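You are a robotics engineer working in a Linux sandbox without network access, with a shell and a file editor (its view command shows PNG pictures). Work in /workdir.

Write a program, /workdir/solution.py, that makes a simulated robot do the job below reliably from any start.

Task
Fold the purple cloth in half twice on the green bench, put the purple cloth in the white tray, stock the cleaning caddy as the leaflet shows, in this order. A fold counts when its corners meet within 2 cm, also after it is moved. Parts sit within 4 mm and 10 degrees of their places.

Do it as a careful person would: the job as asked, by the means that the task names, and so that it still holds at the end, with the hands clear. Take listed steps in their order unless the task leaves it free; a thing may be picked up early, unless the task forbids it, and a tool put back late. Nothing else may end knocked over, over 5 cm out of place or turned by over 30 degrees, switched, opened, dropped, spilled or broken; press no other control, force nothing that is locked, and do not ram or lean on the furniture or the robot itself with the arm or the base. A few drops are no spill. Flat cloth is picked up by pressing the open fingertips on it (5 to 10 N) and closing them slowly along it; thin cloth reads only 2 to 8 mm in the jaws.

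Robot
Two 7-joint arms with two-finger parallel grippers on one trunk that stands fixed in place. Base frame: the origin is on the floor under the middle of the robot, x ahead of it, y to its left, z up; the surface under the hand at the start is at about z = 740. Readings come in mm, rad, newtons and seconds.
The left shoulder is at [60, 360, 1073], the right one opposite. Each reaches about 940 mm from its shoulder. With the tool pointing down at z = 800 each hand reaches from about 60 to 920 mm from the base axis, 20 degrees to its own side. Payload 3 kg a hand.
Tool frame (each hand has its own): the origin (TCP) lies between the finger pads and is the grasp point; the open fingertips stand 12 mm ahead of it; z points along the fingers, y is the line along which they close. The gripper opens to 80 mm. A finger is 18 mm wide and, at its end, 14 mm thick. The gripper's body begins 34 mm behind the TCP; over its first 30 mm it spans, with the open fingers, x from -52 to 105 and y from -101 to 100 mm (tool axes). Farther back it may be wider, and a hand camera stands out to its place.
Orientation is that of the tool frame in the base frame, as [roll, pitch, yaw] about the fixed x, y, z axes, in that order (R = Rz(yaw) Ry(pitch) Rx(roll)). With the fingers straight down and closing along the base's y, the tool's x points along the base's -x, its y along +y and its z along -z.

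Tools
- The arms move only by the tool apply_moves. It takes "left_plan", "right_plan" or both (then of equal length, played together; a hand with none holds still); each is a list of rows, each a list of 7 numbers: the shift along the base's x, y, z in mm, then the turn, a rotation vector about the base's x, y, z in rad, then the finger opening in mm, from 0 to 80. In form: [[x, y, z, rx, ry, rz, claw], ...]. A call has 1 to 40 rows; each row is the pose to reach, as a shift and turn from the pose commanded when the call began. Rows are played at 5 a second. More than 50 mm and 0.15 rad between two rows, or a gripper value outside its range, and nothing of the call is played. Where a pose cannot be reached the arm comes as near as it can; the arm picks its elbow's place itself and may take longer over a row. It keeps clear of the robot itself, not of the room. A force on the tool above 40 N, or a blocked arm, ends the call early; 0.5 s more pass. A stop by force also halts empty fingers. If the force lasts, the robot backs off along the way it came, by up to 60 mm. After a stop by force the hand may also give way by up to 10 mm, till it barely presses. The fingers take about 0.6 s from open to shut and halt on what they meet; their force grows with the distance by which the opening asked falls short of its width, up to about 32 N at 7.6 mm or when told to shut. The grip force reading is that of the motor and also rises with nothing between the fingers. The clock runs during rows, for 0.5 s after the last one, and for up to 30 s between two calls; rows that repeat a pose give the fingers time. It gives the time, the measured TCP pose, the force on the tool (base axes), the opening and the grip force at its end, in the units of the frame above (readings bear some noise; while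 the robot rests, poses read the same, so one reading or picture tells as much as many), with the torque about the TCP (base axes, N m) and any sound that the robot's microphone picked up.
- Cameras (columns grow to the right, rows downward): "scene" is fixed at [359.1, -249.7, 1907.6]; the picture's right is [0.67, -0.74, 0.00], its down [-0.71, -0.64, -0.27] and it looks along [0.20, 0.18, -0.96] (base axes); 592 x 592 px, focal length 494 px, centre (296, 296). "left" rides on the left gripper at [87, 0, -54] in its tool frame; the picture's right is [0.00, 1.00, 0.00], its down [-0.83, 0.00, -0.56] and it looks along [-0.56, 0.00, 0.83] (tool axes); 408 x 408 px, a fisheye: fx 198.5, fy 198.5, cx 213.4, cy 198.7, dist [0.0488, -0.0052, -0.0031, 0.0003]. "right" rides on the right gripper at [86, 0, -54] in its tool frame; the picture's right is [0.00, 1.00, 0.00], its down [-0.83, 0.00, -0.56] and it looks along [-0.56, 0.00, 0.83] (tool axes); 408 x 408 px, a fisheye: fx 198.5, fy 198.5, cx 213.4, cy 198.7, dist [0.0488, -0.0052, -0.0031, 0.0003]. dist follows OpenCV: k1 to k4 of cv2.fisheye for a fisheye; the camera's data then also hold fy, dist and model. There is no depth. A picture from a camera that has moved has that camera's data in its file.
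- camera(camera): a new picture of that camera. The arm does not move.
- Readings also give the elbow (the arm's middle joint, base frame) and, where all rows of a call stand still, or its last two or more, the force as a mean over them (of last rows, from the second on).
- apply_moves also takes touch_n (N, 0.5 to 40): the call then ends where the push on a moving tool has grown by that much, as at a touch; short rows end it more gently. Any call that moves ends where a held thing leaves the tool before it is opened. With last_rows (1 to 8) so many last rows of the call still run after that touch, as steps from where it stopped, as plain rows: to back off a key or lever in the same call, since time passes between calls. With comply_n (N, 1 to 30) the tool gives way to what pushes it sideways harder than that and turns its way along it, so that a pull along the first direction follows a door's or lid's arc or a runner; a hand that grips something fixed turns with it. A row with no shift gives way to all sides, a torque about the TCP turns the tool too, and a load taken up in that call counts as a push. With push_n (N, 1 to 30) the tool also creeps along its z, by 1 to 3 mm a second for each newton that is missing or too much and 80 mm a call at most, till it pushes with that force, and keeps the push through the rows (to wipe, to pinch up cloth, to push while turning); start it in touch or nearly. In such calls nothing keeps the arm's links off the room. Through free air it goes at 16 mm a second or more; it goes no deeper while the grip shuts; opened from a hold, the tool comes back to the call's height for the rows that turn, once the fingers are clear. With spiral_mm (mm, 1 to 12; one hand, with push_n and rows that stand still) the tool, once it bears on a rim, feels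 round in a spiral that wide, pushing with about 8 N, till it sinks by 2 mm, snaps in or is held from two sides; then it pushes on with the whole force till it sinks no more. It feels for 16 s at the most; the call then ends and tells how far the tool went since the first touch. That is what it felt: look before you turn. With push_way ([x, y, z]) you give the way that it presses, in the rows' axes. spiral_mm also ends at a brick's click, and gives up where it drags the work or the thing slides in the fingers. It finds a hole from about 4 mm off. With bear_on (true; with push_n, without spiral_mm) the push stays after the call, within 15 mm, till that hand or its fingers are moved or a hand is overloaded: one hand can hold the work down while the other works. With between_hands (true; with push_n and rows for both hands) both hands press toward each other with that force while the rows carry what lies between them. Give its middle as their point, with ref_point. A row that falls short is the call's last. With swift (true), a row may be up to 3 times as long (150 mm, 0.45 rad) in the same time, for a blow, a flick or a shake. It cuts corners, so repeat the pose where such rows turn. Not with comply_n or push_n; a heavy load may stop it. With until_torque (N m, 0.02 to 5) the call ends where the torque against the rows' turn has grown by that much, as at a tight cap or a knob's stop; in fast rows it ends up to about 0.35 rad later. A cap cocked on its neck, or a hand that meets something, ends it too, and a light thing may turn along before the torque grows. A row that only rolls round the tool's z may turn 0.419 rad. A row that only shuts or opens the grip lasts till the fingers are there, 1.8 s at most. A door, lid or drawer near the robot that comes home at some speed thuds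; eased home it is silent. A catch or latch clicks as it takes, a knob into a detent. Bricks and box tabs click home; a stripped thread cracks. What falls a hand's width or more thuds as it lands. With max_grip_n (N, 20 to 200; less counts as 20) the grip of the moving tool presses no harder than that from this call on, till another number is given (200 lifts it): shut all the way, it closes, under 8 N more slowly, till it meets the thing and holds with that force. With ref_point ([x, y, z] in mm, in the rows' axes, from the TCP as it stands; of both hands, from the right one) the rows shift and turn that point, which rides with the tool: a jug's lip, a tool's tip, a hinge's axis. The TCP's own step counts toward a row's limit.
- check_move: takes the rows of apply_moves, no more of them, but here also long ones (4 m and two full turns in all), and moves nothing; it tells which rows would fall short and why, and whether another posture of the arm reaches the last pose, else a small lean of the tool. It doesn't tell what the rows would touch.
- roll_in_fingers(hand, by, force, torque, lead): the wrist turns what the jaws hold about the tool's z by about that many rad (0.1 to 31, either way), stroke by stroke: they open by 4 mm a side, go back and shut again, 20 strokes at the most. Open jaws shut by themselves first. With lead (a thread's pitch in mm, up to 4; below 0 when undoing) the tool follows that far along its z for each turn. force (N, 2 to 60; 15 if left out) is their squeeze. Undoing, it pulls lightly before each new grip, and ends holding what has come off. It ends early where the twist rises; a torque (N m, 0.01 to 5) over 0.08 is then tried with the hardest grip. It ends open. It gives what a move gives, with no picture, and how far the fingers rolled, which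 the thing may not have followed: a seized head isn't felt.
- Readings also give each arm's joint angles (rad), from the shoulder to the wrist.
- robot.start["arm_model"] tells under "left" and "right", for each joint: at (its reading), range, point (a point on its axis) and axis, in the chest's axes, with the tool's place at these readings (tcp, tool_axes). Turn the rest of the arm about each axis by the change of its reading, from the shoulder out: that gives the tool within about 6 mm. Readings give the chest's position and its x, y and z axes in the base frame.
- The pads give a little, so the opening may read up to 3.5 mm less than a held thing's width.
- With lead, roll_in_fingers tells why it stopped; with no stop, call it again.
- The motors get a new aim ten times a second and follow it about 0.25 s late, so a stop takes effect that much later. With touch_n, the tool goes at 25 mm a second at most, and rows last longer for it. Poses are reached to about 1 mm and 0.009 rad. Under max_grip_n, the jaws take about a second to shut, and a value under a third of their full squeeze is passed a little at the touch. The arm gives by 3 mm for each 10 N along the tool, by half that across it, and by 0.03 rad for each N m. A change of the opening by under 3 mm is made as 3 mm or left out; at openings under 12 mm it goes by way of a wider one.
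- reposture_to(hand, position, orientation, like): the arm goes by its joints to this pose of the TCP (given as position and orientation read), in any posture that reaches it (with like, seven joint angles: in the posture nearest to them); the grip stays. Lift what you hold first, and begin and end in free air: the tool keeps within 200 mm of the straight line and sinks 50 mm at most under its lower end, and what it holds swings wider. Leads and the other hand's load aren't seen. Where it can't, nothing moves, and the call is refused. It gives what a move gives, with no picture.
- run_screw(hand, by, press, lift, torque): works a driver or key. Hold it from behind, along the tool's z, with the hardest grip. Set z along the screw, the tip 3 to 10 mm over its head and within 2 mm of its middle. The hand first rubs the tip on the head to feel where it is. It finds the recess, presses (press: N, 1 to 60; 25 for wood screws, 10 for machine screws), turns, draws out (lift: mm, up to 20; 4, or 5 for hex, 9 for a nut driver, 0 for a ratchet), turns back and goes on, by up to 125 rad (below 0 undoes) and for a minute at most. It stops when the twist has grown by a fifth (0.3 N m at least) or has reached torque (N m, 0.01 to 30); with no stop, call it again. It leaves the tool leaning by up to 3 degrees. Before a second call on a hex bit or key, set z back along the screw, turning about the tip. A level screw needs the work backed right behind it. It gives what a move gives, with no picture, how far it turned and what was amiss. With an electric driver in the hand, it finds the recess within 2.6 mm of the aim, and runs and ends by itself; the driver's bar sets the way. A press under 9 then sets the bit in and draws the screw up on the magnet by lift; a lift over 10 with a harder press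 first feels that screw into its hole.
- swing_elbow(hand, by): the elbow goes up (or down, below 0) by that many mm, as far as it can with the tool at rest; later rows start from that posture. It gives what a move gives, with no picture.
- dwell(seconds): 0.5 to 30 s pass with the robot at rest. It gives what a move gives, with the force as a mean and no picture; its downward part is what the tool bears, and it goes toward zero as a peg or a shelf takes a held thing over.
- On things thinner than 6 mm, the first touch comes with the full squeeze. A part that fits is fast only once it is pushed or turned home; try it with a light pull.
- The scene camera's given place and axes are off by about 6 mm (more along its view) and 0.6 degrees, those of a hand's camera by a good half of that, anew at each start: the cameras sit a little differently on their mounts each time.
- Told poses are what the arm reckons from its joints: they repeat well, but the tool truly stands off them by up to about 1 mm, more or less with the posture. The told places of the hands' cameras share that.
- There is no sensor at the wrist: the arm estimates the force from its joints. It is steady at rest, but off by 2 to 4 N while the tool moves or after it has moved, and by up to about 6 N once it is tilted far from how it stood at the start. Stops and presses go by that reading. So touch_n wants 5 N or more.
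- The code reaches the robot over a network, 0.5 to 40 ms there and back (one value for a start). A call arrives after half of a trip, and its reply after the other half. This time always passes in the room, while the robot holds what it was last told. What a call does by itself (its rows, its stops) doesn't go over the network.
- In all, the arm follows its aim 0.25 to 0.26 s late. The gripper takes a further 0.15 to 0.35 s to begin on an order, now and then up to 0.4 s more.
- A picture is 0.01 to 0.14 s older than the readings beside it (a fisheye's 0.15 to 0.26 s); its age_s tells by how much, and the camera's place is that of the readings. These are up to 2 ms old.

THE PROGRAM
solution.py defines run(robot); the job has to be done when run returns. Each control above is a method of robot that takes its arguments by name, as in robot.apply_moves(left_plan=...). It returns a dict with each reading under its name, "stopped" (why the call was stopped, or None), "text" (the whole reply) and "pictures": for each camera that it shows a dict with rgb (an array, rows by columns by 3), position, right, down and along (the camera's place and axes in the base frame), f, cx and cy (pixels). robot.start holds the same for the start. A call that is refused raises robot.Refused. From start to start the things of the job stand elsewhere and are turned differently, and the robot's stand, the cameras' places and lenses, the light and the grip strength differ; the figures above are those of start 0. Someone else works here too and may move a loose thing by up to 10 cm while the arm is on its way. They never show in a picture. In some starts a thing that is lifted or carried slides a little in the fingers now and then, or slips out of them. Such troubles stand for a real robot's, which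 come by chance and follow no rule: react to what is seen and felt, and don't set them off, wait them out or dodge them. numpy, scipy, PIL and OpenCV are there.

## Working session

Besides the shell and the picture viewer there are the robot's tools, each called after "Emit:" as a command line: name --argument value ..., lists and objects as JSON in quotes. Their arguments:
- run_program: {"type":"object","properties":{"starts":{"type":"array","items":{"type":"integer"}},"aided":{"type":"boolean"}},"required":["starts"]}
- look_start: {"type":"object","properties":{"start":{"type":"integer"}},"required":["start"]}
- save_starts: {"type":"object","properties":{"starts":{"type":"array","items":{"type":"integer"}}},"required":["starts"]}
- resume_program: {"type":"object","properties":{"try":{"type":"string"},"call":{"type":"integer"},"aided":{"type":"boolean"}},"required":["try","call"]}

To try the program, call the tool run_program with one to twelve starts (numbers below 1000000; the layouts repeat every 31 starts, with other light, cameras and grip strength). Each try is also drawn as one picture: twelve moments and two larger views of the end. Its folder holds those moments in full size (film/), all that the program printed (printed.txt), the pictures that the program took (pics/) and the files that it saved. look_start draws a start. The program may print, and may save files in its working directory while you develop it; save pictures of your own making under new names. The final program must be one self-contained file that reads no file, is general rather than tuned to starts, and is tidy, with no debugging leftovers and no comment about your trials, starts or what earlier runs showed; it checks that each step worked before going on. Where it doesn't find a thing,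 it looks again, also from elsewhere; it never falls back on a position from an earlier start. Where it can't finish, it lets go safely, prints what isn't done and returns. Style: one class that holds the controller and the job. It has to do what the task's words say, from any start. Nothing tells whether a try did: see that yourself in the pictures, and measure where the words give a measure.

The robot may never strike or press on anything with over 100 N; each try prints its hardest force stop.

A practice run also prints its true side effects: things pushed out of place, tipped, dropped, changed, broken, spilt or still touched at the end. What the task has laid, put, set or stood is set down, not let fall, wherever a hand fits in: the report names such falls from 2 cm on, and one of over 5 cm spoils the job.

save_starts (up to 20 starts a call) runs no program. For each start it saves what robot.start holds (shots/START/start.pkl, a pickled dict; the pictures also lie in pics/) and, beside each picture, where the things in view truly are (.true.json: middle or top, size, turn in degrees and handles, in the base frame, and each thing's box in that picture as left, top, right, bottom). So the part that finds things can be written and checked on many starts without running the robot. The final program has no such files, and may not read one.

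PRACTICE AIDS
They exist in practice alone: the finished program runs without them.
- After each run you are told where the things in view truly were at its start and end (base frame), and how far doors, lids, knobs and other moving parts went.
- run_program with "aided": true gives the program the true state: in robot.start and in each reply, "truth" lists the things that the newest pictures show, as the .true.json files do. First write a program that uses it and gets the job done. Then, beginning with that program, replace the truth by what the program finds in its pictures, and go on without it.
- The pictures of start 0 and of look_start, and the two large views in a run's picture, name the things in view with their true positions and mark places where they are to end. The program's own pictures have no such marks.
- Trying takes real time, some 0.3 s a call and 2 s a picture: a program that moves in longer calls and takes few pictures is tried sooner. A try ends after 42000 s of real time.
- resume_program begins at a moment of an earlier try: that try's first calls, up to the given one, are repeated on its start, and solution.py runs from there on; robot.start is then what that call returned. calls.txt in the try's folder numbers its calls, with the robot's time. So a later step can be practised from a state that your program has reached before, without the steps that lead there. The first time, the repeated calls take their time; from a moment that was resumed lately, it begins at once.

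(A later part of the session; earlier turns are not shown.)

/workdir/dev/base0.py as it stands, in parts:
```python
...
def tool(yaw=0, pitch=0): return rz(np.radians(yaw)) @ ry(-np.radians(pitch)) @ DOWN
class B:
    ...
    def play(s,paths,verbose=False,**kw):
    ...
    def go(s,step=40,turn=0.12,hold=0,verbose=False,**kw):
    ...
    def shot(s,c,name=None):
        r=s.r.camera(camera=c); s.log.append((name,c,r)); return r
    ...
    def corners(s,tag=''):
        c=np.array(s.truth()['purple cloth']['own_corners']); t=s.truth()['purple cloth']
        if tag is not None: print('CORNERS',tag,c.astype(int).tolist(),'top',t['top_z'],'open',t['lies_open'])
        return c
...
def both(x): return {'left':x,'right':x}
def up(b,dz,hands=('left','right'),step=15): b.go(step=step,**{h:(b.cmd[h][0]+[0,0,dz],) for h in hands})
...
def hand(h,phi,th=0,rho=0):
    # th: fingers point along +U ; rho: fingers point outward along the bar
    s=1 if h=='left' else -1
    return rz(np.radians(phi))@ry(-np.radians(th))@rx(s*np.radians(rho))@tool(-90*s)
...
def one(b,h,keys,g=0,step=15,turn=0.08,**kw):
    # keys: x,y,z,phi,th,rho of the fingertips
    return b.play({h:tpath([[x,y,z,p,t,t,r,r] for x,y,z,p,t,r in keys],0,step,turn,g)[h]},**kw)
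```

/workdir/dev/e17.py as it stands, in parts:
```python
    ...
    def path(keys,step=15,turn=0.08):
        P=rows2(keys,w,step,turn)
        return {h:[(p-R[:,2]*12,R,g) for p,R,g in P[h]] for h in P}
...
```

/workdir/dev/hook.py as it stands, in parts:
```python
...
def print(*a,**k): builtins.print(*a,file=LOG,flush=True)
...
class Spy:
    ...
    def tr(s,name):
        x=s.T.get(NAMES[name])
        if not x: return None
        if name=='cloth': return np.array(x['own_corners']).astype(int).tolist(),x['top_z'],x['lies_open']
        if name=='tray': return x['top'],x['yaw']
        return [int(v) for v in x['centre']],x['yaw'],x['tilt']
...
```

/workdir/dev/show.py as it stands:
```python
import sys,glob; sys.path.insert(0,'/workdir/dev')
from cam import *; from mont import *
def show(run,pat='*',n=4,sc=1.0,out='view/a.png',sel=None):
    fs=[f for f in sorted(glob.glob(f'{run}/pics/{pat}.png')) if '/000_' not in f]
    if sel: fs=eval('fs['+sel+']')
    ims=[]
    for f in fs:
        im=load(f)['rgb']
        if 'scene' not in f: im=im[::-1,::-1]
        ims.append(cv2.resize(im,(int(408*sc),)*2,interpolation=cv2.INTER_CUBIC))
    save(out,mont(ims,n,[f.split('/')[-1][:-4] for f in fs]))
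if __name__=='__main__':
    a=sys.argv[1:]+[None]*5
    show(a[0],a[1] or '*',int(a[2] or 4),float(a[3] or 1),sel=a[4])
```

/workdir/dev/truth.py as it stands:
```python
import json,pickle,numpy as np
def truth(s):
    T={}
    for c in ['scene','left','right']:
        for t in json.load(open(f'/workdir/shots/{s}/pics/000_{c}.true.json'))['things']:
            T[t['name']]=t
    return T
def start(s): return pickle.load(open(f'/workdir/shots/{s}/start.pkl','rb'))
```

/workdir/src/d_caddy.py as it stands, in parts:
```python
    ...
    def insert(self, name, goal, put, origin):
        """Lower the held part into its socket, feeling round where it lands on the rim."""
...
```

View /workdir/start0/pics/000_scene.png

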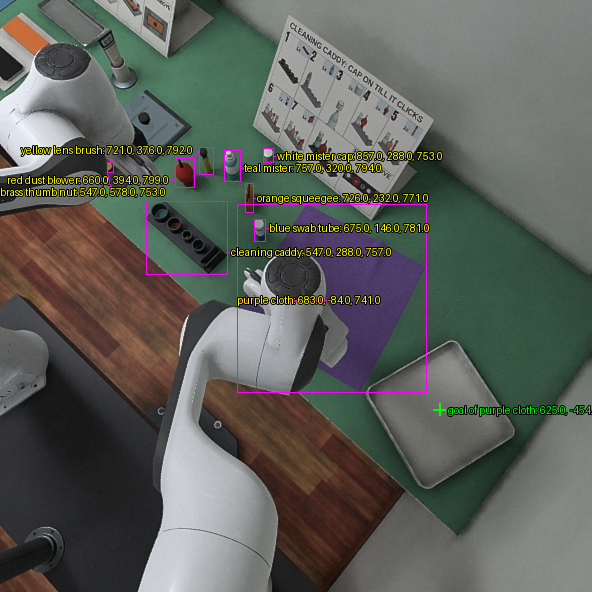

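```bash
cd /workdir; for r in 022 023 024 029 030 031 032 033; do echo "== $r"; ls runs/${r}_start0 | tr '\n' ' '; echo; grep -E "^[A-Z0-9, ]+=" runs/${r}_start0/solution.py 2>/dev/null | grep -v QUIET | grep -v DOWN; done; cat dev/mk.sh; for r in 023 031 032; do echo "== $r"; cut -c1-170 runs/${r}_start0/printed.txt | head -30; done
```

```text
== 022
calls.txt film film.png pics printed.txt solution.py 
    P={'left':[],'right':[]}
    P={}
    P={}
    P={h:(p+U*(inner-g/2),lean(R,U,tilt)) for h,(p,R) in T.items()}
    P={'left':[],'right':[]}
TH=65;PHI2=0
    E=unit(at(b0-a0,0)); U=np.array([-E[1],E[0],0]); ph=np.degrees(np.arctan2(E[1],E[0]))
    A=at((a0+a1)/2,742); th=TH; w=134
        P=rows2(keys,w,step,turn)
    K=[[*at(c+E*10,800),ph,0,th*0.8,0,0],[*at(c+E*60,950),ph,0,20,0,0],[*at(c+E*100,1105),ph,0,10,0,0]]
    K=[K[-1],[*at(m-U2*15,1105),phi,0,10,0,0],[*at(m,1075),phi,0,10,0,0],[*at(m+U2*50,1020),phi,0,10,0,0],[*at(m+U2*175,900),phi,10,10,0,0]]
== 023
calls.txt film film.png pics printed.txt solution.py 
    P={'left':[],'right':[]}
    P={}
    P={}
    P={h:(p+U*(inner-g/2),lean(R,U,tilt)) for h,(p,R) in T.items()}
    P={'left':[],'right':[]}
    P=rows2(keys,w,step,turn,g)
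OV=22;SIDE=24;TH=65;CL=6;YE=-10;DEP=20
    NL,NR,FR,FL=b.corners()
    K=[[XE-CL,yc,741,0,TH,TH,0,0],[XE,yc,800,0,TH*0.8,TH*0.8,0,0],[XE+40,yc,950,0,20,20,0,0],[xm-20,yc,H,0,0,0,0,0]]
    K=[K[-1],[xm,ye+15,H,90,-30,0,0,10]]
    K=[K[-1],[xm,ye,1070,90,-30,0,0,10],[xm,ye-50,1010,90,-30,-10,0,5],[xm,ye-185,890,90,-35,-20,0,0]]
    K=[K[-1],[*at(e-U*115,840),ph,-30,-15,0,0],[*at(e-U*55,785),ph,-25,-10,0,0],[*at(e-U*(DEP+6),755),ph,-20,-5,0,0],[*at(e-U*DEP,750),ph,-20,-5,0,0]]
== 024
calls.txt film film.png pics printed.txt solution.py 
    P={'left':[],'right':[]}
    P={}
    P={}
    P={h:(p+U*(inner-g/2),lean(R,U,tilt)) for h,(p,R) in T.items()}
    P={'left':[],'right':[]}
    P=rows2(keys,w,step,turn,g)
OV=22;SIDE=22;TH=65;CL=6;DEP=15;RHO=-8
    K=[[XE-CL,yc,742,0,TH,TH,r,r],[XE-15,yc,800,0,50,50,r,r],[415,yc,880,0,30,30,r,r]]
        K=[K[-1],k]; b.play(tpath(K,w,12)); a1,b1,b0,a0=b.corners()
    K=[K[-1],[430,yc,900,0,0,0,r,r]]; b.play(tpath(K,w,12)); a1,b1,b0,a0=b.corners(); b.shot('left'); b.shot('right')
    K=[K[-1],[*at(e-U*115,845),ph,-15,-15,r,r],[*at(e-U*55,790),ph,-20,-20,r/2,r/2],[*at(e-U*(DEP+6),758),ph,-20,-20,0,0],[*at(e-U*DEP,752),ph,-20,-20,0,0]]
== 029
calls.txt film film.png pics printed.txt solution.py 
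    P={'left':[],'right':[]}
    P={}
    P={}
    P={h:(p+U*(inner-g/2),lean(R,U,tilt)) for h,(p,R) in T.items()}
    P={'left':[],'right':[]}
    P=rows2(keys,w,step,turn,g)
SIDE=22;TH=60;CL=7;DEP=15;XD=680
    T=tips(bar2([470,yc,900,0,0,0,rl-5,rr+5],w,g))
    K=[[470,yc,900,0,0,0,rl-5,rr+5],[440,yc,830,0,30,30,rl-5,rr+5],[430,yc,790,0,TH,TH,rl,rr],[430,yc,745,0,TH,TH,rl,rr],[XE-CL,yc,742,0,TH,TH,rl,rr]]
    K=[K[-1],[XE-10,yc,800,0,55,55,rl,rr],[440,yc,900,0,35,35,rl-3,rr+3],[435,yc,1050,0,5,5,rl,rr],[435,yc,1105,0,0,0,rl,rr]]
    K=[K[-1],[435,yc,1045,0,0,0,rl,rr]]; b.play(tpath(K,w,15)); b.corners('down')
    K=[K[-1],[520,yc,1000,0,0,0,rl,rr],[600,yc,930,0,-5,-5,rl,rr],[XD-30,yc,900,0,-10,-10,rl,rr]]; b.play(tpath(K,w,12)); b.corners('drape')
    K=[K[-1],[XD,yc,900,0,-10,-10,rl,rr]]; b.play(tpath(K,w,10)); b.corners('drag'); b.shot('left'); b.shot('right')
    K=[K[-1],[610,yc,900,0,0,0,rl,rr]]; b.play(tpath(K,w,12)); a1,b1,b0,a0=b.corners('back'); b.shot('left'); b.shot('right'); joints(b)
    K=[K[-1],[*at(e-U*110,850),ph,5,5,rl,rr],[*at(e-U*55,792),ph,15,15,rl,rr],[*at(e-U*(DEP+6),760),ph,18,18,rl,rr],[*at(e-U*DEP,754),ph,18,18,rl,rr]]
== 030
calls.txt film film.png pics printed.txt solution.py 
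    P={'left':[],'right':[]}
    P={}
    P={}
    P={h:(p+U*(inner-g/2),lean(R,U,tilt)) for h,(p,R) in T.items()}
    P={'left':[],'right':[]}
    P=rows2(keys,w,step,turn,g)
SIDE=22;TH=60;CL=7;DEP=15;XD=635;ZD=960;XH=395
    T=tips(bar2([470,yc,900,0,0,0,rl-5,rr+5],w,g))
    K=[[470,yc,900,0,0,0,rl-5,rr+5],[440,yc,830,0,30,30,rl-5,rr+5],[430,yc,790,0,TH,TH,rl,rr],[430,yc,745,0,TH,TH,rl,rr],[XE-CL,yc,742,0,TH,TH,rl,rr]]
    K=[K[-1],[XE-10,yc,800,0,55,55,rl,rr],[430,yc,900,0,35,35,rl-3,rr+3],[XH,yc,1050,0,5,5,rl,rr],[XH,yc,1115,0,0,0,rl,rr]]
    K=[K[-1],[XH,yc,1040,0,0,0,rl,rr]]; b.play(tpath(K,w,15)); b.corners('down')
    K=[K[-1],[460,yc,1040,0,0,0,rl,rr],[520,yc,1015,0,0,0,rl,rr],[XD-30,yc,ZD,0,-5,-5,rl,rr]]; b.play(tpath(K,w,12)); b.corners('drape')
    K=[K[-1],[XD,yc,ZD,0,-5,-5,rl,rr]]; b.play(tpath(K,w,10)); b.corners('drag'); b.shot('left'); b.shot('right')
    K=[K[-1],[XD,yc,900,0,0,0,rl,rr],[600,yc,880,0,0,0,rl,rr]]; b.play(tpath(K,w,12)); a1,b1,b0,a0=b.corners('back'); b.shot('left'); b.shot('right'); joints(b)
    K=[K[-1],[*at(e-U*110,850),ph,5,5,rl,rr],[*at(e-U*55,792),ph,15,15,rl,rr],[*at(e-U*(DEP+6),760),ph,18,18,rl,rr],[*at(e-U*DEP,754),ph,18,18,rl,rr]]
== 031
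calls.txt film film.png pics printed.txt solution.py 
    P={'left':[],'right':[]}
    P={}
    P={}
    P={h:(p+U*(inner-g/2),lean(R,U,tilt)) for h,(p,R) in T.items()}
    P={'left':[],'right':[]}
    P=rows2(keys,w,step,turn,g)
SIDE=22;TH=60;CL=7;DEP=15;XD=675;ZD=880;XH=395;OV=22
    T=tips(bar2([470,yc,900,0,0,0,rl-5,rr+5],w,g))
    K=[[470,yc,900,0,0,0,rl-5,rr+5],[440,yc,830,0,30,30,rl-5,rr+5],[430,yc,790,0,TH,TH,rl,rr],[430,yc,745,0,TH,TH,rl,rr],[XE-CL,yc,742,0,TH,TH,rl,rr]]
    K=[K[-1],[XE-10,yc,800,0,55,55,rl,rr],[430,yc,900,0,35,35,rl-3,rr+3],[XH,yc,1050,0,5,5,rl,rr],[XH,yc,1115,0,0,0,rl,rr]]
    K=[K[-1],[XH,yc,1040,0,0,0,rl,rr],[460,yc,1040,0,0,0,rl,rr],[520,yc,1010,0,0,0,rl,rr],[600,yc,940,0,0,0,rl2,rr2],[XD,yc,ZD,0,0,0,rl2,rr2]]; b.play(tpath(K,w,12)); b.corners('drape')
        K=[K[-1],[K[-1][0]+(ov-OV)*0.8,*K[-1][1:]]]; b.play(tpath(K,w,8))
    K=[K[-1],[600,yc,880,0,0,0,rl,rr]]; b.play(tpath(K,w,12)); a1,b1,b0,a0=b.corners('back'); b.shot('left'); b.shot('right'); joints(b)
    K=[K[-1],[*at(e-U*110,850),ph,5,5,rl,rr],[*at(e-U*55,792),ph,15,15,rl,rr],[*at(e-U*(DEP+6),760),ph,18,18,rl,rr],[*at(e-U*DEP,754),ph,18,18,rl,rr]]
== 032
calls.txt film film.png pics printed.txt solution.py 
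    P={'left':[],'right':[]}
    P={}
    P={}
    P={h:(p+U*(inner-g/2),lean(R,U,tilt)) for h,(p,R) in T.items()}
    P={'left':[],'right':[]}
    P=rows2(keys,w,step,turn,g)
OFF=65;H=990;Z0=922;R0=15;R1=15;SK=30
    K=[[520,y,H,0,20,R1],[*at(c+U*145-V*SK,H),ph,20,R1],[*at(c+U*145-V*SK,Z0),ph,20,R1]]
    K=[K[-1],[*at(c+U*90-V*SK*.75,Z0-5),ph,20,R1],[*at(c+U*20-V*SK*.45,860),ph,20,R1]]
    K=[K[-1],[*at(c-U*40-V*SK*.2,800),ph,20,R1],[*at(c-U*70,775),ph,20,R1],[*at(c-U*86,757),ph,20,R1]]
== 033
calls.txt film film.png pics printed.txt solution.py 
    P={'left':[],'right':[]}
    P={}
    P={}
    P={h:(p+U*(inner-g/2),lean(R,U,tilt)) for h,(p,R) in T.items()}
    P={'left':[],'right':[]}
    P=rows2(keys,w,step,turn,g)
#!/bin/bash
# mk.sh script "params"
cd /workdir; (cat dev/base0.py; echo "$2"; cat dev/$1.py) > solution.py
== 023
CORNERS  [[472, 55, 741], [542, -293, 741], [891, -219, 741], [823, 120, 741]] top 750.0 open 1.0
  t3.5 left pos [516.8, 33.1, 950.3] err [-0.3 -0.4  0.3] F [0.3, -1.9, 0.6] gap 0.0 21.5 
  t3.5 right pos [575.0, -255.1, 950.2] err [-0.3  0.6  0.2] F [0.2, -0.1, 0.0] gap 0.0 22.2 
  t5.2 left pos [516.9, 33.1, 759.0] err [-0.2 -0.4  0. ] F [-0.5, -0.8, -1.9] gap 0.0 21.7 
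  t5.2 right pos [575.1, -255.3, 759.0] err [-0.2  0.4  0. ] F [0.2, -1.0, -0.9] gap 0.0 21.9 
  t6.5 left pos [517.8, 33.3, 753.6] err [ 0.7 -0.2 -5.4] F [-3.7, -1.1, 7.2] gap 0.0 22.4 
  t6.5 right pos [575.0, -255.2, 753.1] err [-0.3  0.5 -5.9] F [-1.9, -0.7, 7.3] gap 0.0 22.5 
  t9.1 left pos [470.9, 49.6, 753.6] err [ 0.9 -0.4  0. ] F [3.9, -2.4, 5.7] gap 0.0 21.8 
  t9.1 right pos [470.9, -245.1, 753.4] err [ 0.9 -0.1 -0.2] F [1.6, 0.4, 4.6] gap 0.0 22.2 
CORNERS  [[431, 79, 737], [433, -276, 734], [789, -273, 741], [788, 78, 741]] top 743.0 open 1.0
  t10.4 left pos [468.9, 50.4, 800.1] err [-2.   0.8 -3.5] F [1.0, -1.3, -2.6] gap 0.0 21.4 
  t10.4 right pos [469.7, -245.6, 800.7] err [-1.2 -0.5 -2.7] F [1.1, 0.1, -0.5] gap 0.0 22.0 
CORNERS  [[430, 79, 736], [433, -276, 734], [788, -273, 741], [787, 78, 741]] top 743.0 open 1.0
  t15.0 left pos [401.0, 54.7, 750.3] err [-0.1 -0.3  0.2] F [-1.9, -1.4, -1.0] gap 55.8 0.1 
  t15.0 right pos [400.4, -251.8, 747.8] err [-0.7  0.2 -2.3] F [1.0, 0.2, -0.4] gap 56.2 0.0 
  t15.9 left pos [435.3, 55.3, 745.7] err [ 0.2  0.3 -0.4] F [-1.0, -2.2, -1.4] gap 55.8 0.0 
  t15.9 right pos [434.4, -252.3, 743.5] err [-0.7 -0.3 -2.6] F [0.9, 0.2, 0.6] gap 56.2 0.1 
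  t17.9 left pos [435.2, 55.1, 746.9] err [0.1 0.1 0.8] F [-0.9, -0.9, -2.1] gap 2.0 31.6 
  t17.9 right pos [433.7, -252.3, 744.4] err [-1.4 -0.3 -1.7] F [-1.0, 0.3, 4.0] gap 2.0 32.0 
CORNERS  [[432, 79, 747], [433, -275, 745], [784, -275, 741], [786, 76, 741]] top 749.0 open 1.0
  t22.4 left pos [588.0, 55.1, 1117.1] err [0.5 0.1 0.1] F [-0.3, -0.7, -1.3] gap 2.0 32.2 
  t22.4 right pos [586.1, -252.0, 1114.2] err [-1.4 -0.  -2.8] F [-0.5, -0.3, -0.2] gap 2.0 32.1 
CORNERS  [[586, 80, 1120], [586, -276, 1115], [602, -266, 758], [570, 76, 762]] top 1120.0 open 0.07
  t27.5 left pos [454.1, 10.5, 1115.4] err [ 0.1 -0.5  0. ] F [-0.2, -1.4, -0.6] gap 2.0 31.8 
  t27.5 right pos [759.1, 4.1, 1118.0] err [ 0.2 -0.9  1.2] F [-0.7, 0.2, 0.0] gap 2.0 31.7 
CORNERS  [[429, 11, 1118], [782, 4, 1122], [784, 23, 763], [439, -17, 762]] top 1122.0 open 0.07
  t33.4 left pos [454.6, -187.9, 899.7] err [ 0.6  0.2 -0.1] F [-1.2, -1.2, -1.7] gap 2.0 32.3 
  t33.4 right pos [761.6, -190.7, 902.6] err [0.6 0.2 1.3] F [-0.8, -0.2, 1.2] gap 2.0 32.2 
CORNERS  [[430, -187, 902], [785, -191, 903], [789, -14, 741], [434, -5, 738]] top 904.0 open 0.57
  t38.8 left pos [458.5, -21.8, 761.7] err [ 0.8 -0.3  0.4] F [0.1, -2.1, 0.0] gap 2.0 32.5 
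== 031
CORNERS  [[435, -4, 741], [790, -20, 743], [789, -14, 741], [436, 1, 740]] top 754.0 open 0.51
repost left [0.1 0.1 0.4] [-0.66  0.98  1.37  2.24 -1.1   0.76 -0.2 ] None
repost right [-0.2  0.2 -0.6] [ 0.66  0.1  -0.1   2.38 -0.37  0.89 -0.74] None
Q  [-0.05, 0.94, 0.85, 2.39, -2.62, 1.32, 1.05] [0.89, 0.55, -0.09, 2.53, -2.0, 1.0, 1.37]
CORNERS  [[438, -4, 748], [790, -20, 743], [789, -14, 741], [439, 0, 746]] top 756.0 open 0.51
CORNERS hang [[395, -4, 1123], [402, -26, 768], [400, -19, 768], [394, 1, 1123]] top 1132.0 open 0.04
CORNERS drape [[675, -4, 886], [438, -22, 683], [432, -14, 686], [674, 1, 886]] top 898.0 open 0.36
CORNERS look [[675, -4, 886], [438, -22, 683], [432, -14, 686], [674, 1, 886]] top 898.0 open 0.36
ov 59.00211860602973
CORNERS look [[704, -4, 886], [433, -24, 738], [433, -17, 741], [703, 1, 886]] top 898.0 open 0.39
ov 19.059118552545918
CORNERS back [[600, -3, 888], [433, -24, 738], [433, -17, 741], [599, 1, 888]] top 897.0 open 0.3
Q  [-0.43, 1.05, 1.2, 1.82, -1.0, 0.93, -0.44] [0.88, 0.43, -0.48, 2.03, -0.06, 0.84, -1.1]
CORNERS laid [[446, -23, 762], [431, -18, 737], [432, -11, 739], [445, -18, 760]] top 771.0 open 0.27
Q  [-0.22, 0.93, 0.91, 2.18, -1.84, 0.58, 0.46] [1.37, 0.56, -0.79, 2.63, -0.44, 0.03, -0.41]
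CORNERS open [[435, -23, 760], [431, -18, 736], [432, -11, 739], [434, -20, 758]] top 773.0 open 0.26
CORNERS end [[433, -21, 746], [431, -18, 736], [432, -11, 739], [431, -18, 742]] top 764.0 open 0.26
== 032
CORNERS  [[433, -21, 746], [431, -18, 736], [432, -11, 739], [431, -18, 742]] top 764.0 open 0.26
Q  [-1.01, 0.72, 1.52, 2.28, -0.87, 1.03, -0.53] [2.17, 1.33, -1.07, 2.48, -0.67, -0.02, 0.77]
CORNERS  [[433, -23, 755], [429, -20, 741], [430, -12, 743], [430, -20, 750]] top 764.0 open 0.26
4.3 31.6
CORNERS  [[515, -23, 1006], [475, -46, 989], [481, -30, 989], [510, -20, 1004]] top 1009.0 open 0.11
CORNERS  [[777, -452, 939], [729, -461, 922], [741, -447, 922], [775, -448, 937]] top 943.0 open 0.11
CORNERS  [[659, -393, 872], [618, -405, 854], [622, -396, 857], [651, -390, 870]] top 880.0 open 0.15
CORNERS  [[565, -350, 777], [549, -341, 761], [552, -335, 765], [554, -344, 769]] top 777.0 open 0.25
CORNERS  [[548, -341, 750], [545, -336, 745], [548, -330, 747], [547, -337, 748]] top 758.0 open 0.27
Q  [-1.01, 0.72, 1.52, 2.28, -0.87, 1.03, -0.53] [1.35, 0.46, -1.28, 2.58, 0.18, 0.23, -1.22]
```

```bash
cd /workdir; cat > /tmp/lay.py <<'E'
import sys; sys.path.insert(0,'dev')
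from truth import *
np.set_printoptions(precision=0,suppress=True,linewidth=200)
for s in range(31):
    T=truth(s); st=start(s)
    c=T.get('purple cloth'); tr=T.get('tray'); cd=T.get('cleaning caddy')
    parts=[T[n]['centre'][:2] for n in T if any(w in n for w in('mister','blower','lens brush','swab','squeegee')) and 'centre' in T[n]]
    pm=min(parts,key=lambda p:p[1])
    print(s,np.array(c['own_corners'])[:,:2].astype(int).tolist(),'tray',tr and (np.array(tr['top'][:2]),tr['yaw']),'Yb',cd and cd['centre'][1],'minpart',pm,'R',np.array(st['right_position']),'L',np.array(st['left_position']))
E
python /tmp/lay.py | sed 's/array//g; s/\.0//g'
```

```text
0 [[472, 55], [542, -293], [891, -219], [823, 120]] tray (([ 625., -454.]), -109) Yb 288 minpart [675, 146] R [ 503. -121. 1054.] L [ 516.  307. 1081.]
1 [[467, 126], [536, -223], [886, -149], [818, 190]] tray (([ 763., -391.]), -97) Yb None minpart [639, 278] R [ 560. -152. 1032.] L [ 299.  705. 1065.]
2 [[470, 51], [541, -297], [890, -221], [821, 118]] tray (([ 660., -500.]), -87) Yb 288 minpart [734, 146] R [ 561. -235. 1080.] L [ 572.  264. 1065.]
3 [[501, 110], [558, -240], [910, -180], [855, 162]] tray (([ 715., -407.]), -95) Yb 338 minpart [656, 240] R [ 609. -172. 1076.] L [576. 278. 994.]
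4 [[471, 49], [548, -298], [896, -217], [821, 121]] tray (([ 680., -451.]), -90) Yb None minpart [660, 194] R [ 498. -212. 1024.] L [ 516.  828. 1012.]
5 [[464, 107], [544, -238], [891, -153], [812, 184]] tray (([ 649., -409.]), -73) Yb None minpart [680, 203] R [ 659. -234. 1006.] L [321. 689. 979.]
6 [[471, 96], [543, -252], [892, -175], [822, 163]] tray (([ 632., -418.]), -98) Yb None minpart [672, 233] R [ 580. -110. 1055.] L [ 319.  690. 1069.]
7 [[466, 92], [512, -260], [865, -209], [821, 134]] tray (([ 675., -438.]), -96) Yb 288 minpart [743, 153] R [ 524. -204. 1064.] L [ 543.  200. 1050.]
8 [[453, 193], [525, -155], [874, -78], [804, 260]] tray (([ 666., -384.]), -97) Yb 388 minpart [698, 270] R [ 663. -148. 1063.] L [506. 375. 997.]
9 [[489, 166], [530, -186], [884, -141], [845, 202]] tray (([ 680., -341.]), -99) Yb None minpart [710, 281] R [ 647. -138. 1033.] L [298. 706. 982.]
10 [[489, 136], [554, -213], [904, -143], [840, 197]] tray (([ 658., -367.]), -98) Yb None minpart [751, 298] R [546. -71. 984.] L [ 299.  705. 1065.]
11 [[472, 28], [539, -321], [889, -250], [824, 90]] tray (([ 710., -454.]), -90) Yb None minpart [723, 139] R [ 623. -213. 1003.] L [341. 671. 994.]
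12 [[483, 171], [548, -178], [898, -108], [834, 232]] tray (([ 665., -377.]), -91) Yb 388 minpart [666, 261] R [ 607. -141.  990.] L [ 563.  327. 1009.]
13 [[477, 37], [539, -313], [890, -246], [830, 94]] tray (([ 658., -531.]), -97) Yb 238 minpart [746, 159] R [ 525. -243.  996.] L [ 572.  240. 1084.]
14 [[498, 129], [542, -223], [896, -174], [852, 169]] tray (([ 704., -402.]), -78) Yb None minpart [716, 180] R [ 687. -127. 1085.] L [326. 684. 979.]
15 [[476, 135], [558, -211], [904, -124], [825, 212]] tray (([ 702., -368.]), -110) Yb 388 minpart [662, 244] R [ 484.  -36. 1027.] L [ 440.  379. 1022.]
16 [[501, 110], [558, -240], [910, -180], [855, 162]] tray (([ 710., -413.]), -95) Yb 338 minpart [692, 187] R [ 520. -100. 1001.] L [ 533.  341. 1050.]
17 [[456, 93], [544, -251], [889, -159], [803, 176]] tray (([ 590., -407.]), -91) Yb 338 minpart [688, 238] R [ 655. -160. 1008.] L [ 548.  380. 1001.]
18 [[463, 91], [508, -261], [862, -212], [818, 131]] tray (([ 643., -473.]), -90) Yb None minpart [637, 205] R [ 538. -214. 1056.] L [345. 668. 996.]
19 [[480, 53], [532, -299], [885, -242], [834, 100]] tray (([ 651., -532.]), -85) Yb None minpart [666, 142] R [ 561. -291. 1029.] L [463. 721. 978.]
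20 [[480, 211], [512, -142], [867, -106], [836, 238]] tray (([ 663., -347.]), -87) Yb 388 minpart [866, 294] R [ 565. -129. 1058.] L [ 466.  402. 1032.]
21 [[490, 45], [536, -307], [889, -256], [845, 86]] tray (([ 694., -483.]), -82) Yb None minpart [708, 196] R [ 626. -242. 1035.] L [ 343.  670. 1035.]
22 [[489, 89], [537, -263], [890, -210], [843, 133]] tray (([ 669., -413.]), -84) Yb None minpart [790, 273] R [ 629. -197. 1083.] L [ 318.  691. 1029.]
23 [[454, -3], [512, -353], [863, -290], [807, 51]] tray (([ 692., -533.]), -79) Yb None minpart [744, 117] R [ 610. -261. 1062.] L [450. 735. 978.]
24 [[463, 38], [538, -309], [886, -230], [813, 108]] tray (([ 626., -490.]), -95) Yb 288 minpart [766, 159] R [ 527. -188. 1025.] L [ 595.  366. 1046.]
25 [[501, 110], [558, -240], [910, -179], [855, 162]] tray (([ 745., -397.]), -78) Yb 338 minpart [734, 186] R [ 590. -125. 1010.] L [ 522.  308. 1035.]
26 [[463, -16], [537, -364], [886, -285], [813, 53]] tray (([ 606., -501.]), -95) Yb 238 minpart [762, 110] R [ 505. -188. 1079.] L [ 578.  212. 1066.]
27 [[481, 45], [546, -304], [896, -234], [832, 106]] tray (([ 622., -454.]), -76) Yb 288 minpart [647, 134] R [ 631. -241. 1036.] L [ 567.  373. 1010.]
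28 [[468, 13], [540, -335], [889, -258], [819, 80]] tray (([ 603., -483.]), -92) Yb 238 minpart [721, 115] R [ 514. -184.  982.] L [ 603.  296. 1057.]
29 [[485, 61], [509, -293], [865, -264], [841, 81]] tray (([ 727., -497.]), -96) Yb 238 minpart [646, 119] R [ 560. -259. 1064.] L [ 608.  187. 1042.]
30 [[478, 89], [553, -258], [901, -179], [828, 159]] tray (([ 597., -398.]), -94) Yb 338 minpart [742, 232] R [ 490. -160. 1006.] L [ 554.  368. 1005.]
```

```bash
cd /workdir; python dev/show.py runs/023_start0 '*' 4 0.9; ls runs/023_start0/pics | grep png | tr '\n' ' '; cat dev/cam.py | head -40
```

```text
000_left.png 000_right.png 000_scene.png 008_left.png 009_right.png 013_left.png 015_left.png 022_left.png 023_right.png 026_left.png 027_right.png 030_left.png 031_right.png import numpy as np,cv2,json
def load(path):
    d=json.load(open(path[:-4]+'.json')); d={k:(np.array(v) if isinstance(v,list) else v) for k,v in d.items()}
    d['rgb']=cv2.imread(path)[...,::-1].copy(); return d
def project(p,X):
    d=np.asarray(X,float)-p['position']; x,y,z=d@p['right'],d@p['down'],d@p['along']
    if 'dist' in p:
        r=np.hypot(x,y)+1e-9; t=np.arctan2(r,z); k=p['dist']; t2=t*t
        td=t*(1+t2*(k[0]+t2*(k[1]+t2*(k[2]+t2*k[3]))))
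        return np.stack([p['cx']+p['f']*td*x/r,p['cy']+p['fy']*td*y/r],-1)
    return np.stack([p['cx']+p['f']*x/z,p['cy']+p['f']*y/z],-1)
def rect(p,o,u,v,w,h,s=1.0,interp=cv2.INTER_CUBIC):
    a,b=np.meshgrid(np.arange(int(w*s))/s,np.arange(int(h*s))/s)
    X=np.asarray(o,float)+a[...,None]*np.asarray(u)+b[...,None]*np.asarray(v)
    m=project(p,X).astype(np.float32)
    return cv2.remap(p['rgb'],m[...,0],m[...,1],interp)
```

View /workdir/view/a.png

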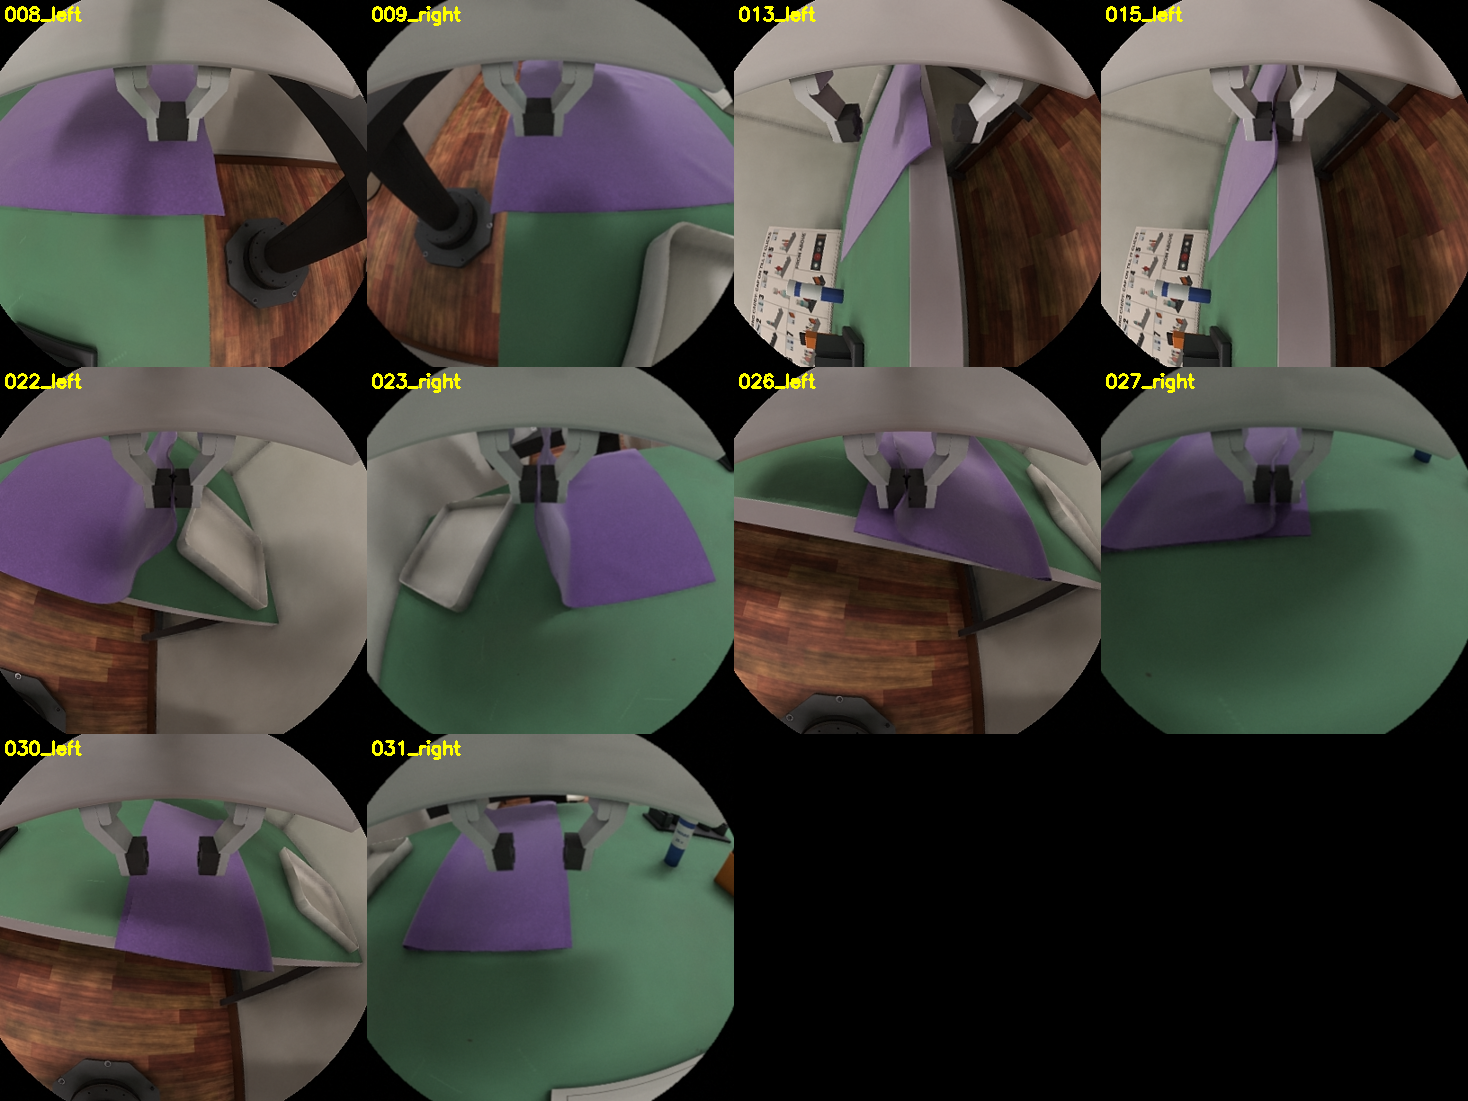

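```bash
cd /workdir; for r in 014 015 016 017 018 019 020 021; do echo "== $r"; sed -n '/^def run/,$p' runs/${r}_start0/solution.py | grep -n -E "push_n|plow|pinch|squeeze" | cut -c1-200; grep CORNERS runs/${r}_start0/printed.txt | cut -c1-110 | head -7; done
```

```text
== 014
5:    b.play({h:[(b.cmd[h][0],b.cmd[h][1],g)]*8 for h in b.cmd},push_n=F)
7:    b.play({h:[(b.cmd[h][0]+U*PIN*(g-x)/2,b.cmd[h][1],x) for x in gs] for h in b.cmd},push_n=F)
CORNERS  [[484, -112, 742], [814, -234, 743], [814, -232, 741], [483, -107, 741]] top 758.0 open 0.48
CORNERS  [[497, -115, 743], [794, -234, 741], [808, -224, 741], [489, -105, 741]] top 762.0 open 0.45
CORNERS  [[511, -122, 770], [794, -234, 741], [808, -224, 741], [480, -87, 741]] top 798.0 open 0.45
== 015
5:    b.play({h:[(b.cmd[h][0],b.cmd[h][1],g)]*8 for h in b.cmd},push_n=F)
7:    b.play({h:[(b.cmd[h][0]+U*PIN*(g-x)/2,b.cmd[h][1],x) for x in gs] for h in b.cmd},push_n=F)
CORNERS  [[484, -112, 742], [814, -234, 743], [814, -232, 741], [483, -107, 741]] top 758.0 open 0.48
CORNERS  [[501, -110, 741], [800, -228, 741], [805, -224, 741], [498, -106, 740]] top 767.0 open 0.44
CORNERS  [[511, -120, 766], [800, -228, 741], [805, -224, 741], [482, -80, 741]] top 794.0 open 0.44
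== 016
9:    squeeze(b,both(g),both(0),7); b.corners()
19:    squeeze(b,both(0),both(g),5,shift=both(-U2*20)); b.corners()
CORNERS  [[472, 55, 741], [542, -293, 741], [891, -219, 741], [823, 120, 741]] top 750.0 open 1.0
CORNERS  [[486, 57, 741], [552, -289, 741], [873, -227, 741], [806, 117, 741]] top 756.0 open 0.94
CORNERS  [[578, 75, 1064], [648, -270, 1064], [659, -266, 766], [568, 64, 765]] top 1094.0 open 0.07
CORNERS  [[441, -121, 1067], [787, -187, 1071], [788, -159, 769], [444, -136, 769]] top 1097.0 open 0.07
== 017
9:        if m[0]=='plow':
18:    b.play({h:[(b.cmd[h][0],b.cmd[h][1],G[h])]*5 for h in G},push_n=F)
21:    b.play({h:[(b.cmd[h][0]+S[h]*(G[h]-x)/G[h],b.cmd[h][1],x) for x in list(np.linspace(G[h],12,n+1)[1:])+[0,0]] for h in G},push_n=F)
CORNERS  [[483, -112, 742], [815, -234, 743], [815, -232, 741], [483, -108, 741]] top 758.0 open 0.48
CORNERS  [[488, -108, 745], [807, -217, 753], [811, -224, 744], [491, -108, 745]] top 771.0 open 0.44
CORNERS  [[492, -92, 790], [812, -203, 799], [815, -209, 793], [495, -92, 791]] top 815.0 open 0.42
== 018
5:    plow(b,{'left':(NL-v*SIDE,tool(yaw-90)),'right':(NR+v*SIDE,tool(yaw+90))},u,inner=INNER,tilt=TILT,z0=950,pics=True); b.corners()
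17:    b.play({h:[(b.cmd[h][0],b.cmd[h][1],0)]*4 for h in b.cmd},push_n=5)
CORNERS  [[472, 55, 741], [542, -293, 741], [891, -219, 741], [823, 120, 741]] top 750.0 open 1.0
CORNERS  [[470, 54, 740], [541, -283, 740], [861, -247, 741], [808, 104, 741]] top 752.0 open 0.96
CORNERS  [[456, 41, 742], [556, -281, 788], [862, -247, 741], [807, 103, 741]] top 799.0 open 0.96
CORNERS  [[650, -290, 783], [628, -266, 1101], [554, -281, 782], [726, -125, 741]] top 1112.0 open 0.23
CORNERS  [[793, -292, 781], [793, -243, 1101], [737, -237, 783], [724, -126, 741]] top 1112.0 open 0.14
CORNERS  [[809, -265, 748], [864, -66, 903], [739, -242, 763], [722, -125, 741]] top 914.0 open 0.3
CORNERS  [[808, -268, 747], [872, -319, 849], [739, -241, 762], [722, -125, 741]] top 861.0 open 0.25
== 019
11:                b.play({'right':[(b.cmd['right'][0],b.cmd['right'][1],40)]*6},push_n=F); o.append((b.st['right_position'][2],b.st['right_force'][2]))
23:        b.play({h:[(b.cmd[h][0],b.cmd[h][1],g)]*5 for h in D},push_n=F)
26:        b.play({h:[(b.cmd[h][0]+D[h]*pin*(g-x)/2,b.cmd[h][1],x) for x in steps] for h in D},push_n=F)
33:        b.play({h:[(b.cmd[h][0],b.cmd[h][1],0)]*4 for h in D},push_n=5)
CORNERS  [[483, -112, 742], [815, -234, 743], [815, -232, 741], [483, -108, 741]] top 758.0 open 0.48
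CORNERS     [[518, -138, 742], [787, -228, 743], [789, -238, 741], [519, -115, 741]] top 773.0 open 0.47
CORNERS     [[514, -138, 758], [794, -230, 741], [784, -237, 745], [517, -120, 741]] top 766.0 open 0.47
CORNERS     [[507, -139, 750], [791, -239, 741], [781, -238, 744], [501, -131, 745]] top 761.0 open 0.47
CORNERS     [[507, -141, 758], [785, -239, 744], [779, -236, 748], [511, -130, 741]] top 768.0 open 0.46
== 020
9:    b.play({h:[(b.cmd[h][0],b.cmd[h][1],g)]*4 for h in b.cmd},push_n=7)
10:    b.play({h:[(b.cmd[h][0],b.cmd[h][1],x) for x in (32,24,16,0)] for h in b.cmd},push_n=7); b.corners()
18:    squeeze(b,both(0),both(g),5); b.corners()
CORNERS  [[472, 55, 741], [542, -293, 741], [891, -219, 741], [823, 120, 741]] top 750.0 open 1.0
CORNERS  [[484, 54, 741], [552, -288, 741], [874, -227, 741], [806, 118, 741]] top 756.0 open 0.94
CORNERS  [[419, -112, 1074], [722, -290, 1077], [729, -272, 775], [414, -132, 777]] top 1103.0 open 0.08
CORNERS  [[516, 54, 872], [817, -131, 897], [750, -262, 741], [441, -90, 741]] top 913.0 open 0.51
CORNERS  [[450, -82, 743], [757, -250, 743], [751, -261, 741], [441, -90, 741]] top 767.0 open 0.47
CORNERS  [[443, -95, 748], [749, -265, 743], [748, -269, 741], [434, -104, 741]] top 759.0 open 0.51
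CORNERS  [[441, -93, 743], [748, -265, 743], [747, -270, 741], [434, -104, 741]] top 759.0 open 0.51
== 021
```

```bash
cd /workdir; cat > dev/e28.py <<'E'
def run(robot):
    b=B(robot); XE=452; b.gap=both(30)
    b.corners()
    b.go(left=([520,140,950],tool(-90)),right=([500,-100,880],hand('right',0,0,10)))
    for g,F in ((0,5),(70,5)):
        one(b,'right',[[500,-100,860,0,0,10],[510,-100,770,0,0,0]],g)
        b.play({'right':[(b.cmd['right'][0],b.cmd['right'][1],g)]*9},push_n=F); b.corners('press')
        p,R=b.cmd['right']; print(p,b.st['right_force'])
        b.play({'right':[(p+[x,0,0],R,g) for x in range(5,45,5)]},push_n=F); b.corners('in'); b.shot('left')
        p,R=b.cmd['right']
        b.play({'right':[(p-[x,0,0],R,g) for x in range(5,45,5)]},push_n=F); b.corners('out'); b.shot('left')
        up(b,100,('right',)); b.corners('up'); b.shot('right')
E
bash dev/mk.sh e28 ""; ls runs/031_start0; tail -3 runs/031_start0/calls.txt | cut -c1-150
```

```text
calls.txt
film
film.png
pics
printed.txt
solution.py
45 81.0 s apply_moves
46 81.0 s camera
47 81.0 s camera
```

Emit:
resume_program --try "031_start0" --call 45 --aided true

```text
start 0: the program ran to its end; ended at 104 s after 17 calls; force stops 0; side effects: none; picture: runs/039_start0/film.png
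truly, at the start (base frame, mm): purple cloth middle [683.0, -84.0, 741.0], its own corners [[472.0, 55.0, 741.0], [542.0, -293.0, 741.0], [891.0, -219.0, 741.0], [823.0, 120.0, 741.0]], 100% lying open; green bench top [797.0, 283.0, 740.0], turned -90.0 degrees; tray top [625.0, -454.0, 744.0], turned -109.0 degrees; teal mister middle [757.0, 320.0, 794.0], turned -142.0 degrees; red dust blower middle [660.0, 394.0, 799.0], turned 12.0 degrees; yellow lens brush middle [721.0, 376.0, 792.0], turned -72.0 degrees; blue swab tube middle [675.0, 146.0, 781.0], turned 41.0 degrees; orange squeegee middle [726.0, 232.0, 771.0], turned -53.0 degrees; white mister cap middle [857.0, 288.0, 753.0], turned 81.0 degrees; cleaning caddy middle [547.0, 288.0, 757.0], turned -90.0 degrees; brass thumb nut middle [599.0, 538.0, 753.0], turned -90.0 degrees; brass thumb nut middle [547.0, 578.0, 753.0], turned -90.0 degrees
truly, at the end (base frame, mm): purple cloth middle [468.0, -107.0, 726.0], its own corners [[432.0, -23.0, 676.0], [445.0, -22.0, 669.0], [441.0, -15.0, 670.0], [438.0, -23.0, 670.0]], 18% lying open; green bench top [797.0, 283.0, 740.0], turned -90.0 degrees; tray top [625.0, -454.0, 744.0], turned -109.0 degrees; teal mister middle [757.0, 320.0, 794.0], turned -142.0 degrees; red dust blower middle [660.0, 394.0, 799.0], turned 12.0 degrees; yellow lens brush middle [721.0, 376.0, 792.0], turned -72.0 degrees; blue swab tube middle [675.0, 146.0, 781.0], turned 41.0 degrees; orange squeegee middle [726.0, 232.0, 771.0], turned -53.0 degrees; white mister cap middle [857.0, 288.0, 753.0], turned 81.0 degrees; cleaning caddy middle [547.0, 288.0, 757.0], turned -90.0 degrees; white tray middle [625.0, -454.0, 755.0], turned -109.0 degrees
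CORNERS  [[433, -21, 746], [431, -18, 736], [432, -11, 739], [431, -18, 742]] top 764.0 open 0.26
CORNERS press [[433, -21, 746], [431, -18, 736], [432, -11, 739], [431, -18, 742]] top 764.0 open 0.26
[ 510.3 -100.1  765.6] [0.7, 0.3, 1.3]
CORNERS in [[438, -21, 746], [435, -17, 740], [436, -10, 741], [436, -17, 743]] top 764.0 open 0.26
CORNERS out [[425, -21, 707], [439, -18, 698], [434, -11, 700], [432, -18, 701]] top 763.0 open 0.22
CORNERS up [[426, -20, 704], [440, -17, 697], [435, -10, 698], [432, -17, 699]] top 763.0 open 0.22
CORNERS press [[426, -20, 704], [440, -17, 697], [435, -10, 698], [432, -17, 699]] top 763.0 open 0.22
[ 510.1 -100.5  764.7] [0.4, -0.5, 0.6]
CORNERS in [[422, -20, 730], [431, -19, 713], [427, -11, 718], [425, -18, 720]] top 762.0 open 0.24
CORNERS out [[428, -20, 685], [443, -19, 677], [439, -12, 678], [433, -20, 678]] top 761.0 open 0.19
CORNERS up [[432, -23, 676], [445, -22, 669], [441, -15, 670], [438, -23, 670]] top 761.0 open 0.18
```

```bash
cd /workdir; sed -i 's/\[510,-100,770,0,0,0\]/[510,-100,770,0,0,0],[510,-100,749,0,0,0]/' dev/e28.py; bash dev/mk.sh e28 ""
```

```text
(no output)
```

Emit:
resume_program --try "031_start0" --call 45 --aided true

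```text
start 0: the program ran to its end; ended at 104 s after 17 calls; force stops 0; side effects: none; picture: runs/040_start0/film.png
truly, at the start (base frame, mm): purple cloth middle [683.0, -84.0, 741.0], its own corners [[472.0, 55.0, 741.0], [542.0, -293.0, 741.0], [891.0, -219.0, 741.0], [823.0, 120.0, 741.0]], 100% lying open; green bench top [797.0, 283.0, 740.0], turned -90.0 degrees; tray top [625.0, -454.0, 744.0], turned -109.0 degrees; teal mister middle [757.0, 320.0, 794.0], turned -142.0 degrees; red dust blower middle [660.0, 394.0, 799.0], turned 12.0 degrees; yellow lens brush middle [721.0, 376.0, 792.0], turned -72.0 degrees; blue swab tube middle [675.0, 146.0, 781.0], turned 41.0 degrees; orange squeegee middle [726.0, 232.0, 771.0], turned -53.0 degrees; white mister cap middle [857.0, 288.0, 753.0], turned 81.0 degrees; cleaning caddy middle [547.0, 288.0, 757.0], turned -90.0 degrees; brass thumb nut middle [599.0, 538.0, 753.0], turned -90.0 degrees; brass thumb nut middle [547.0, 578.0, 753.0], turned -90.0 degrees
truly, at the end (base frame, mm): purple cloth middle [513.0, -106.0, 744.0], its own corners [[436.0, -21.0, 746.0], [434.0, -17.0, 739.0], [435.0, -10.0, 740.0], [434.0, -18.0, 743.0]], 26% lying open; green bench top [797.0, 283.0, 740.0], turned -90.0 degrees; tray top [625.0, -454.0, 744.0], turned -109.0 degrees; teal mister middle [757.0, 320.0, 794.0], turned -142.0 degrees; red dust blower middle [660.0, 394.0, 799.0], turned 12.0 degrees; yellow lens brush middle [721.0, 376.0, 792.0], turned -72.0 degrees; blue swab tube middle [675.0, 146.0, 781.0], turned 41.0 degrees; orange squeegee middle [726.0, 232.0, 771.0], turned -53.0 degrees; white mister cap middle [857.0, 288.0, 753.0], turned 81.0 degrees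; cleaning caddy middle [547.0, 288.0, 757.0], turned -90.0 degrees; white tray middle [625.0, -454.0, 755.0], turned -109.0 degrees
CORNERS  [[433, -21, 746], [431, -18, 736], [432, -11, 739], [431, -18, 742]] top 764.0 open 0.26
CORNERS press [[433, -22, 746], [431, -18, 736], [432, -11, 740], [431, -18, 742]] top 764.0 open 0.26
[ 510.5 -100.4  755.2] [-1.0, -1.6, 5.5]
CORNERS in [[472, -21, 746], [469, -17, 741], [471, -10, 742], [471, -17, 744]] top 765.0 open 0.26
CORNERS out [[435, -21, 746], [433, -17, 738], [434, -10, 740], [434, -18, 743]] top 764.0 open 0.26
CORNERS up [[434, -21, 746], [433, -18, 737], [433, -11, 740], [433, -18, 742]] top 764.0 open 0.26
CORNERS press [[434, -21, 746], [432, -18, 737], [433, -11, 740], [433, -18, 743]] top 764.0 open 0.26
[ 510.5 -100.1  755.6] [-0.3, -1.5, 4.7]
CORNERS in [[474, -21, 746], [471, -17, 741], [472, -10, 742], [472, -18, 744]] top 765.0 open 0.26
CORNERS out [[436, -21, 746], [434, -17, 739], [435, -10, 741], [435, -18, 743]] top 764.0 open 0.26
CORNERS up [[436, -21, 746], [434, -17, 739], [435, -10, 740], [434, -18, 743]] top 764.0 open 0.26
```

```bash
cd /workdir; cat > /tmp/q.py <<'E'
import sys; sys.path.insert(0,'dev')
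from truth import *
np.set_printoptions(precision=2,suppress=True,linewidth=200)
T=truth(0)
for n in T:
    if 'bench' in n or 'tray' in n or 'wall' in n: print({k:v for k,v in T[n].items() if k!='box'})
for s in range(0,40):
    st=start(s); T=truth(s); b=T.get('green bench')
    print(s,st['left_orientation'],st['right_orientation'],b and (b['top'],b['yaw'])) if s%4==1 else None
E
python /tmp/q.py; python dev/show.py runs/032_start0 '*' 4 0.9
```

```text
{'name': 'green bench', 'top': [797.0, 283.0, 740.0], 'size': [1850.0, 690.0], 'yaw': -90.0}
{'name': 'tray', 'top': [625.0, -454.0, 744.0], 'size': [244.0, 244.0], 'yaw': -109.0}
1 [3.141, 0.0, -3.141] [-3.141, 0.0, 3.142] ([797.0, 383.0, 740.0], -90.0)
5 [3.141, 0.0, 3.141] [-3.141, 0.0, -3.141] ([797.0, 333.0, 740.0], -90.0)
9 [3.141, 0.0, -3.141] [-3.142, 0.0, -3.142] ([797.0, 383.0, 740.0], -90.0)
13 [-3.142, 0.0, 3.14] [3.142, 0.0, 3.141] None
17 [-3.141, 0.0, 3.141] [-3.141, 0.0, 3.14] ([797.0, 333.0, 740.0], -90.0)
21 [-3.141, 0.0, -3.141] [3.141, 0.0, 3.14] ([797.0, 283.0, 740.0], -90.0)
25 [3.142, 0.0, 3.142] [-3.141, 0.0, 3.141] ([797.0, 333.0, 740.0], -90.0)
29 [-3.141, 0.002, -3.142] [3.14, -0.002, -3.14] ([797.0, 233.0, 740.0], -90.0)
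33 [3.142, 0.0, -3.141] [3.141, -0.001, -3.14] ([797.0, 283.0, 740.0], -90.0)
37 [3.141, 0.0, 3.141] [3.141, 0.001, 3.141] ([797.0, 333.0, 740.0], -90.0)
```

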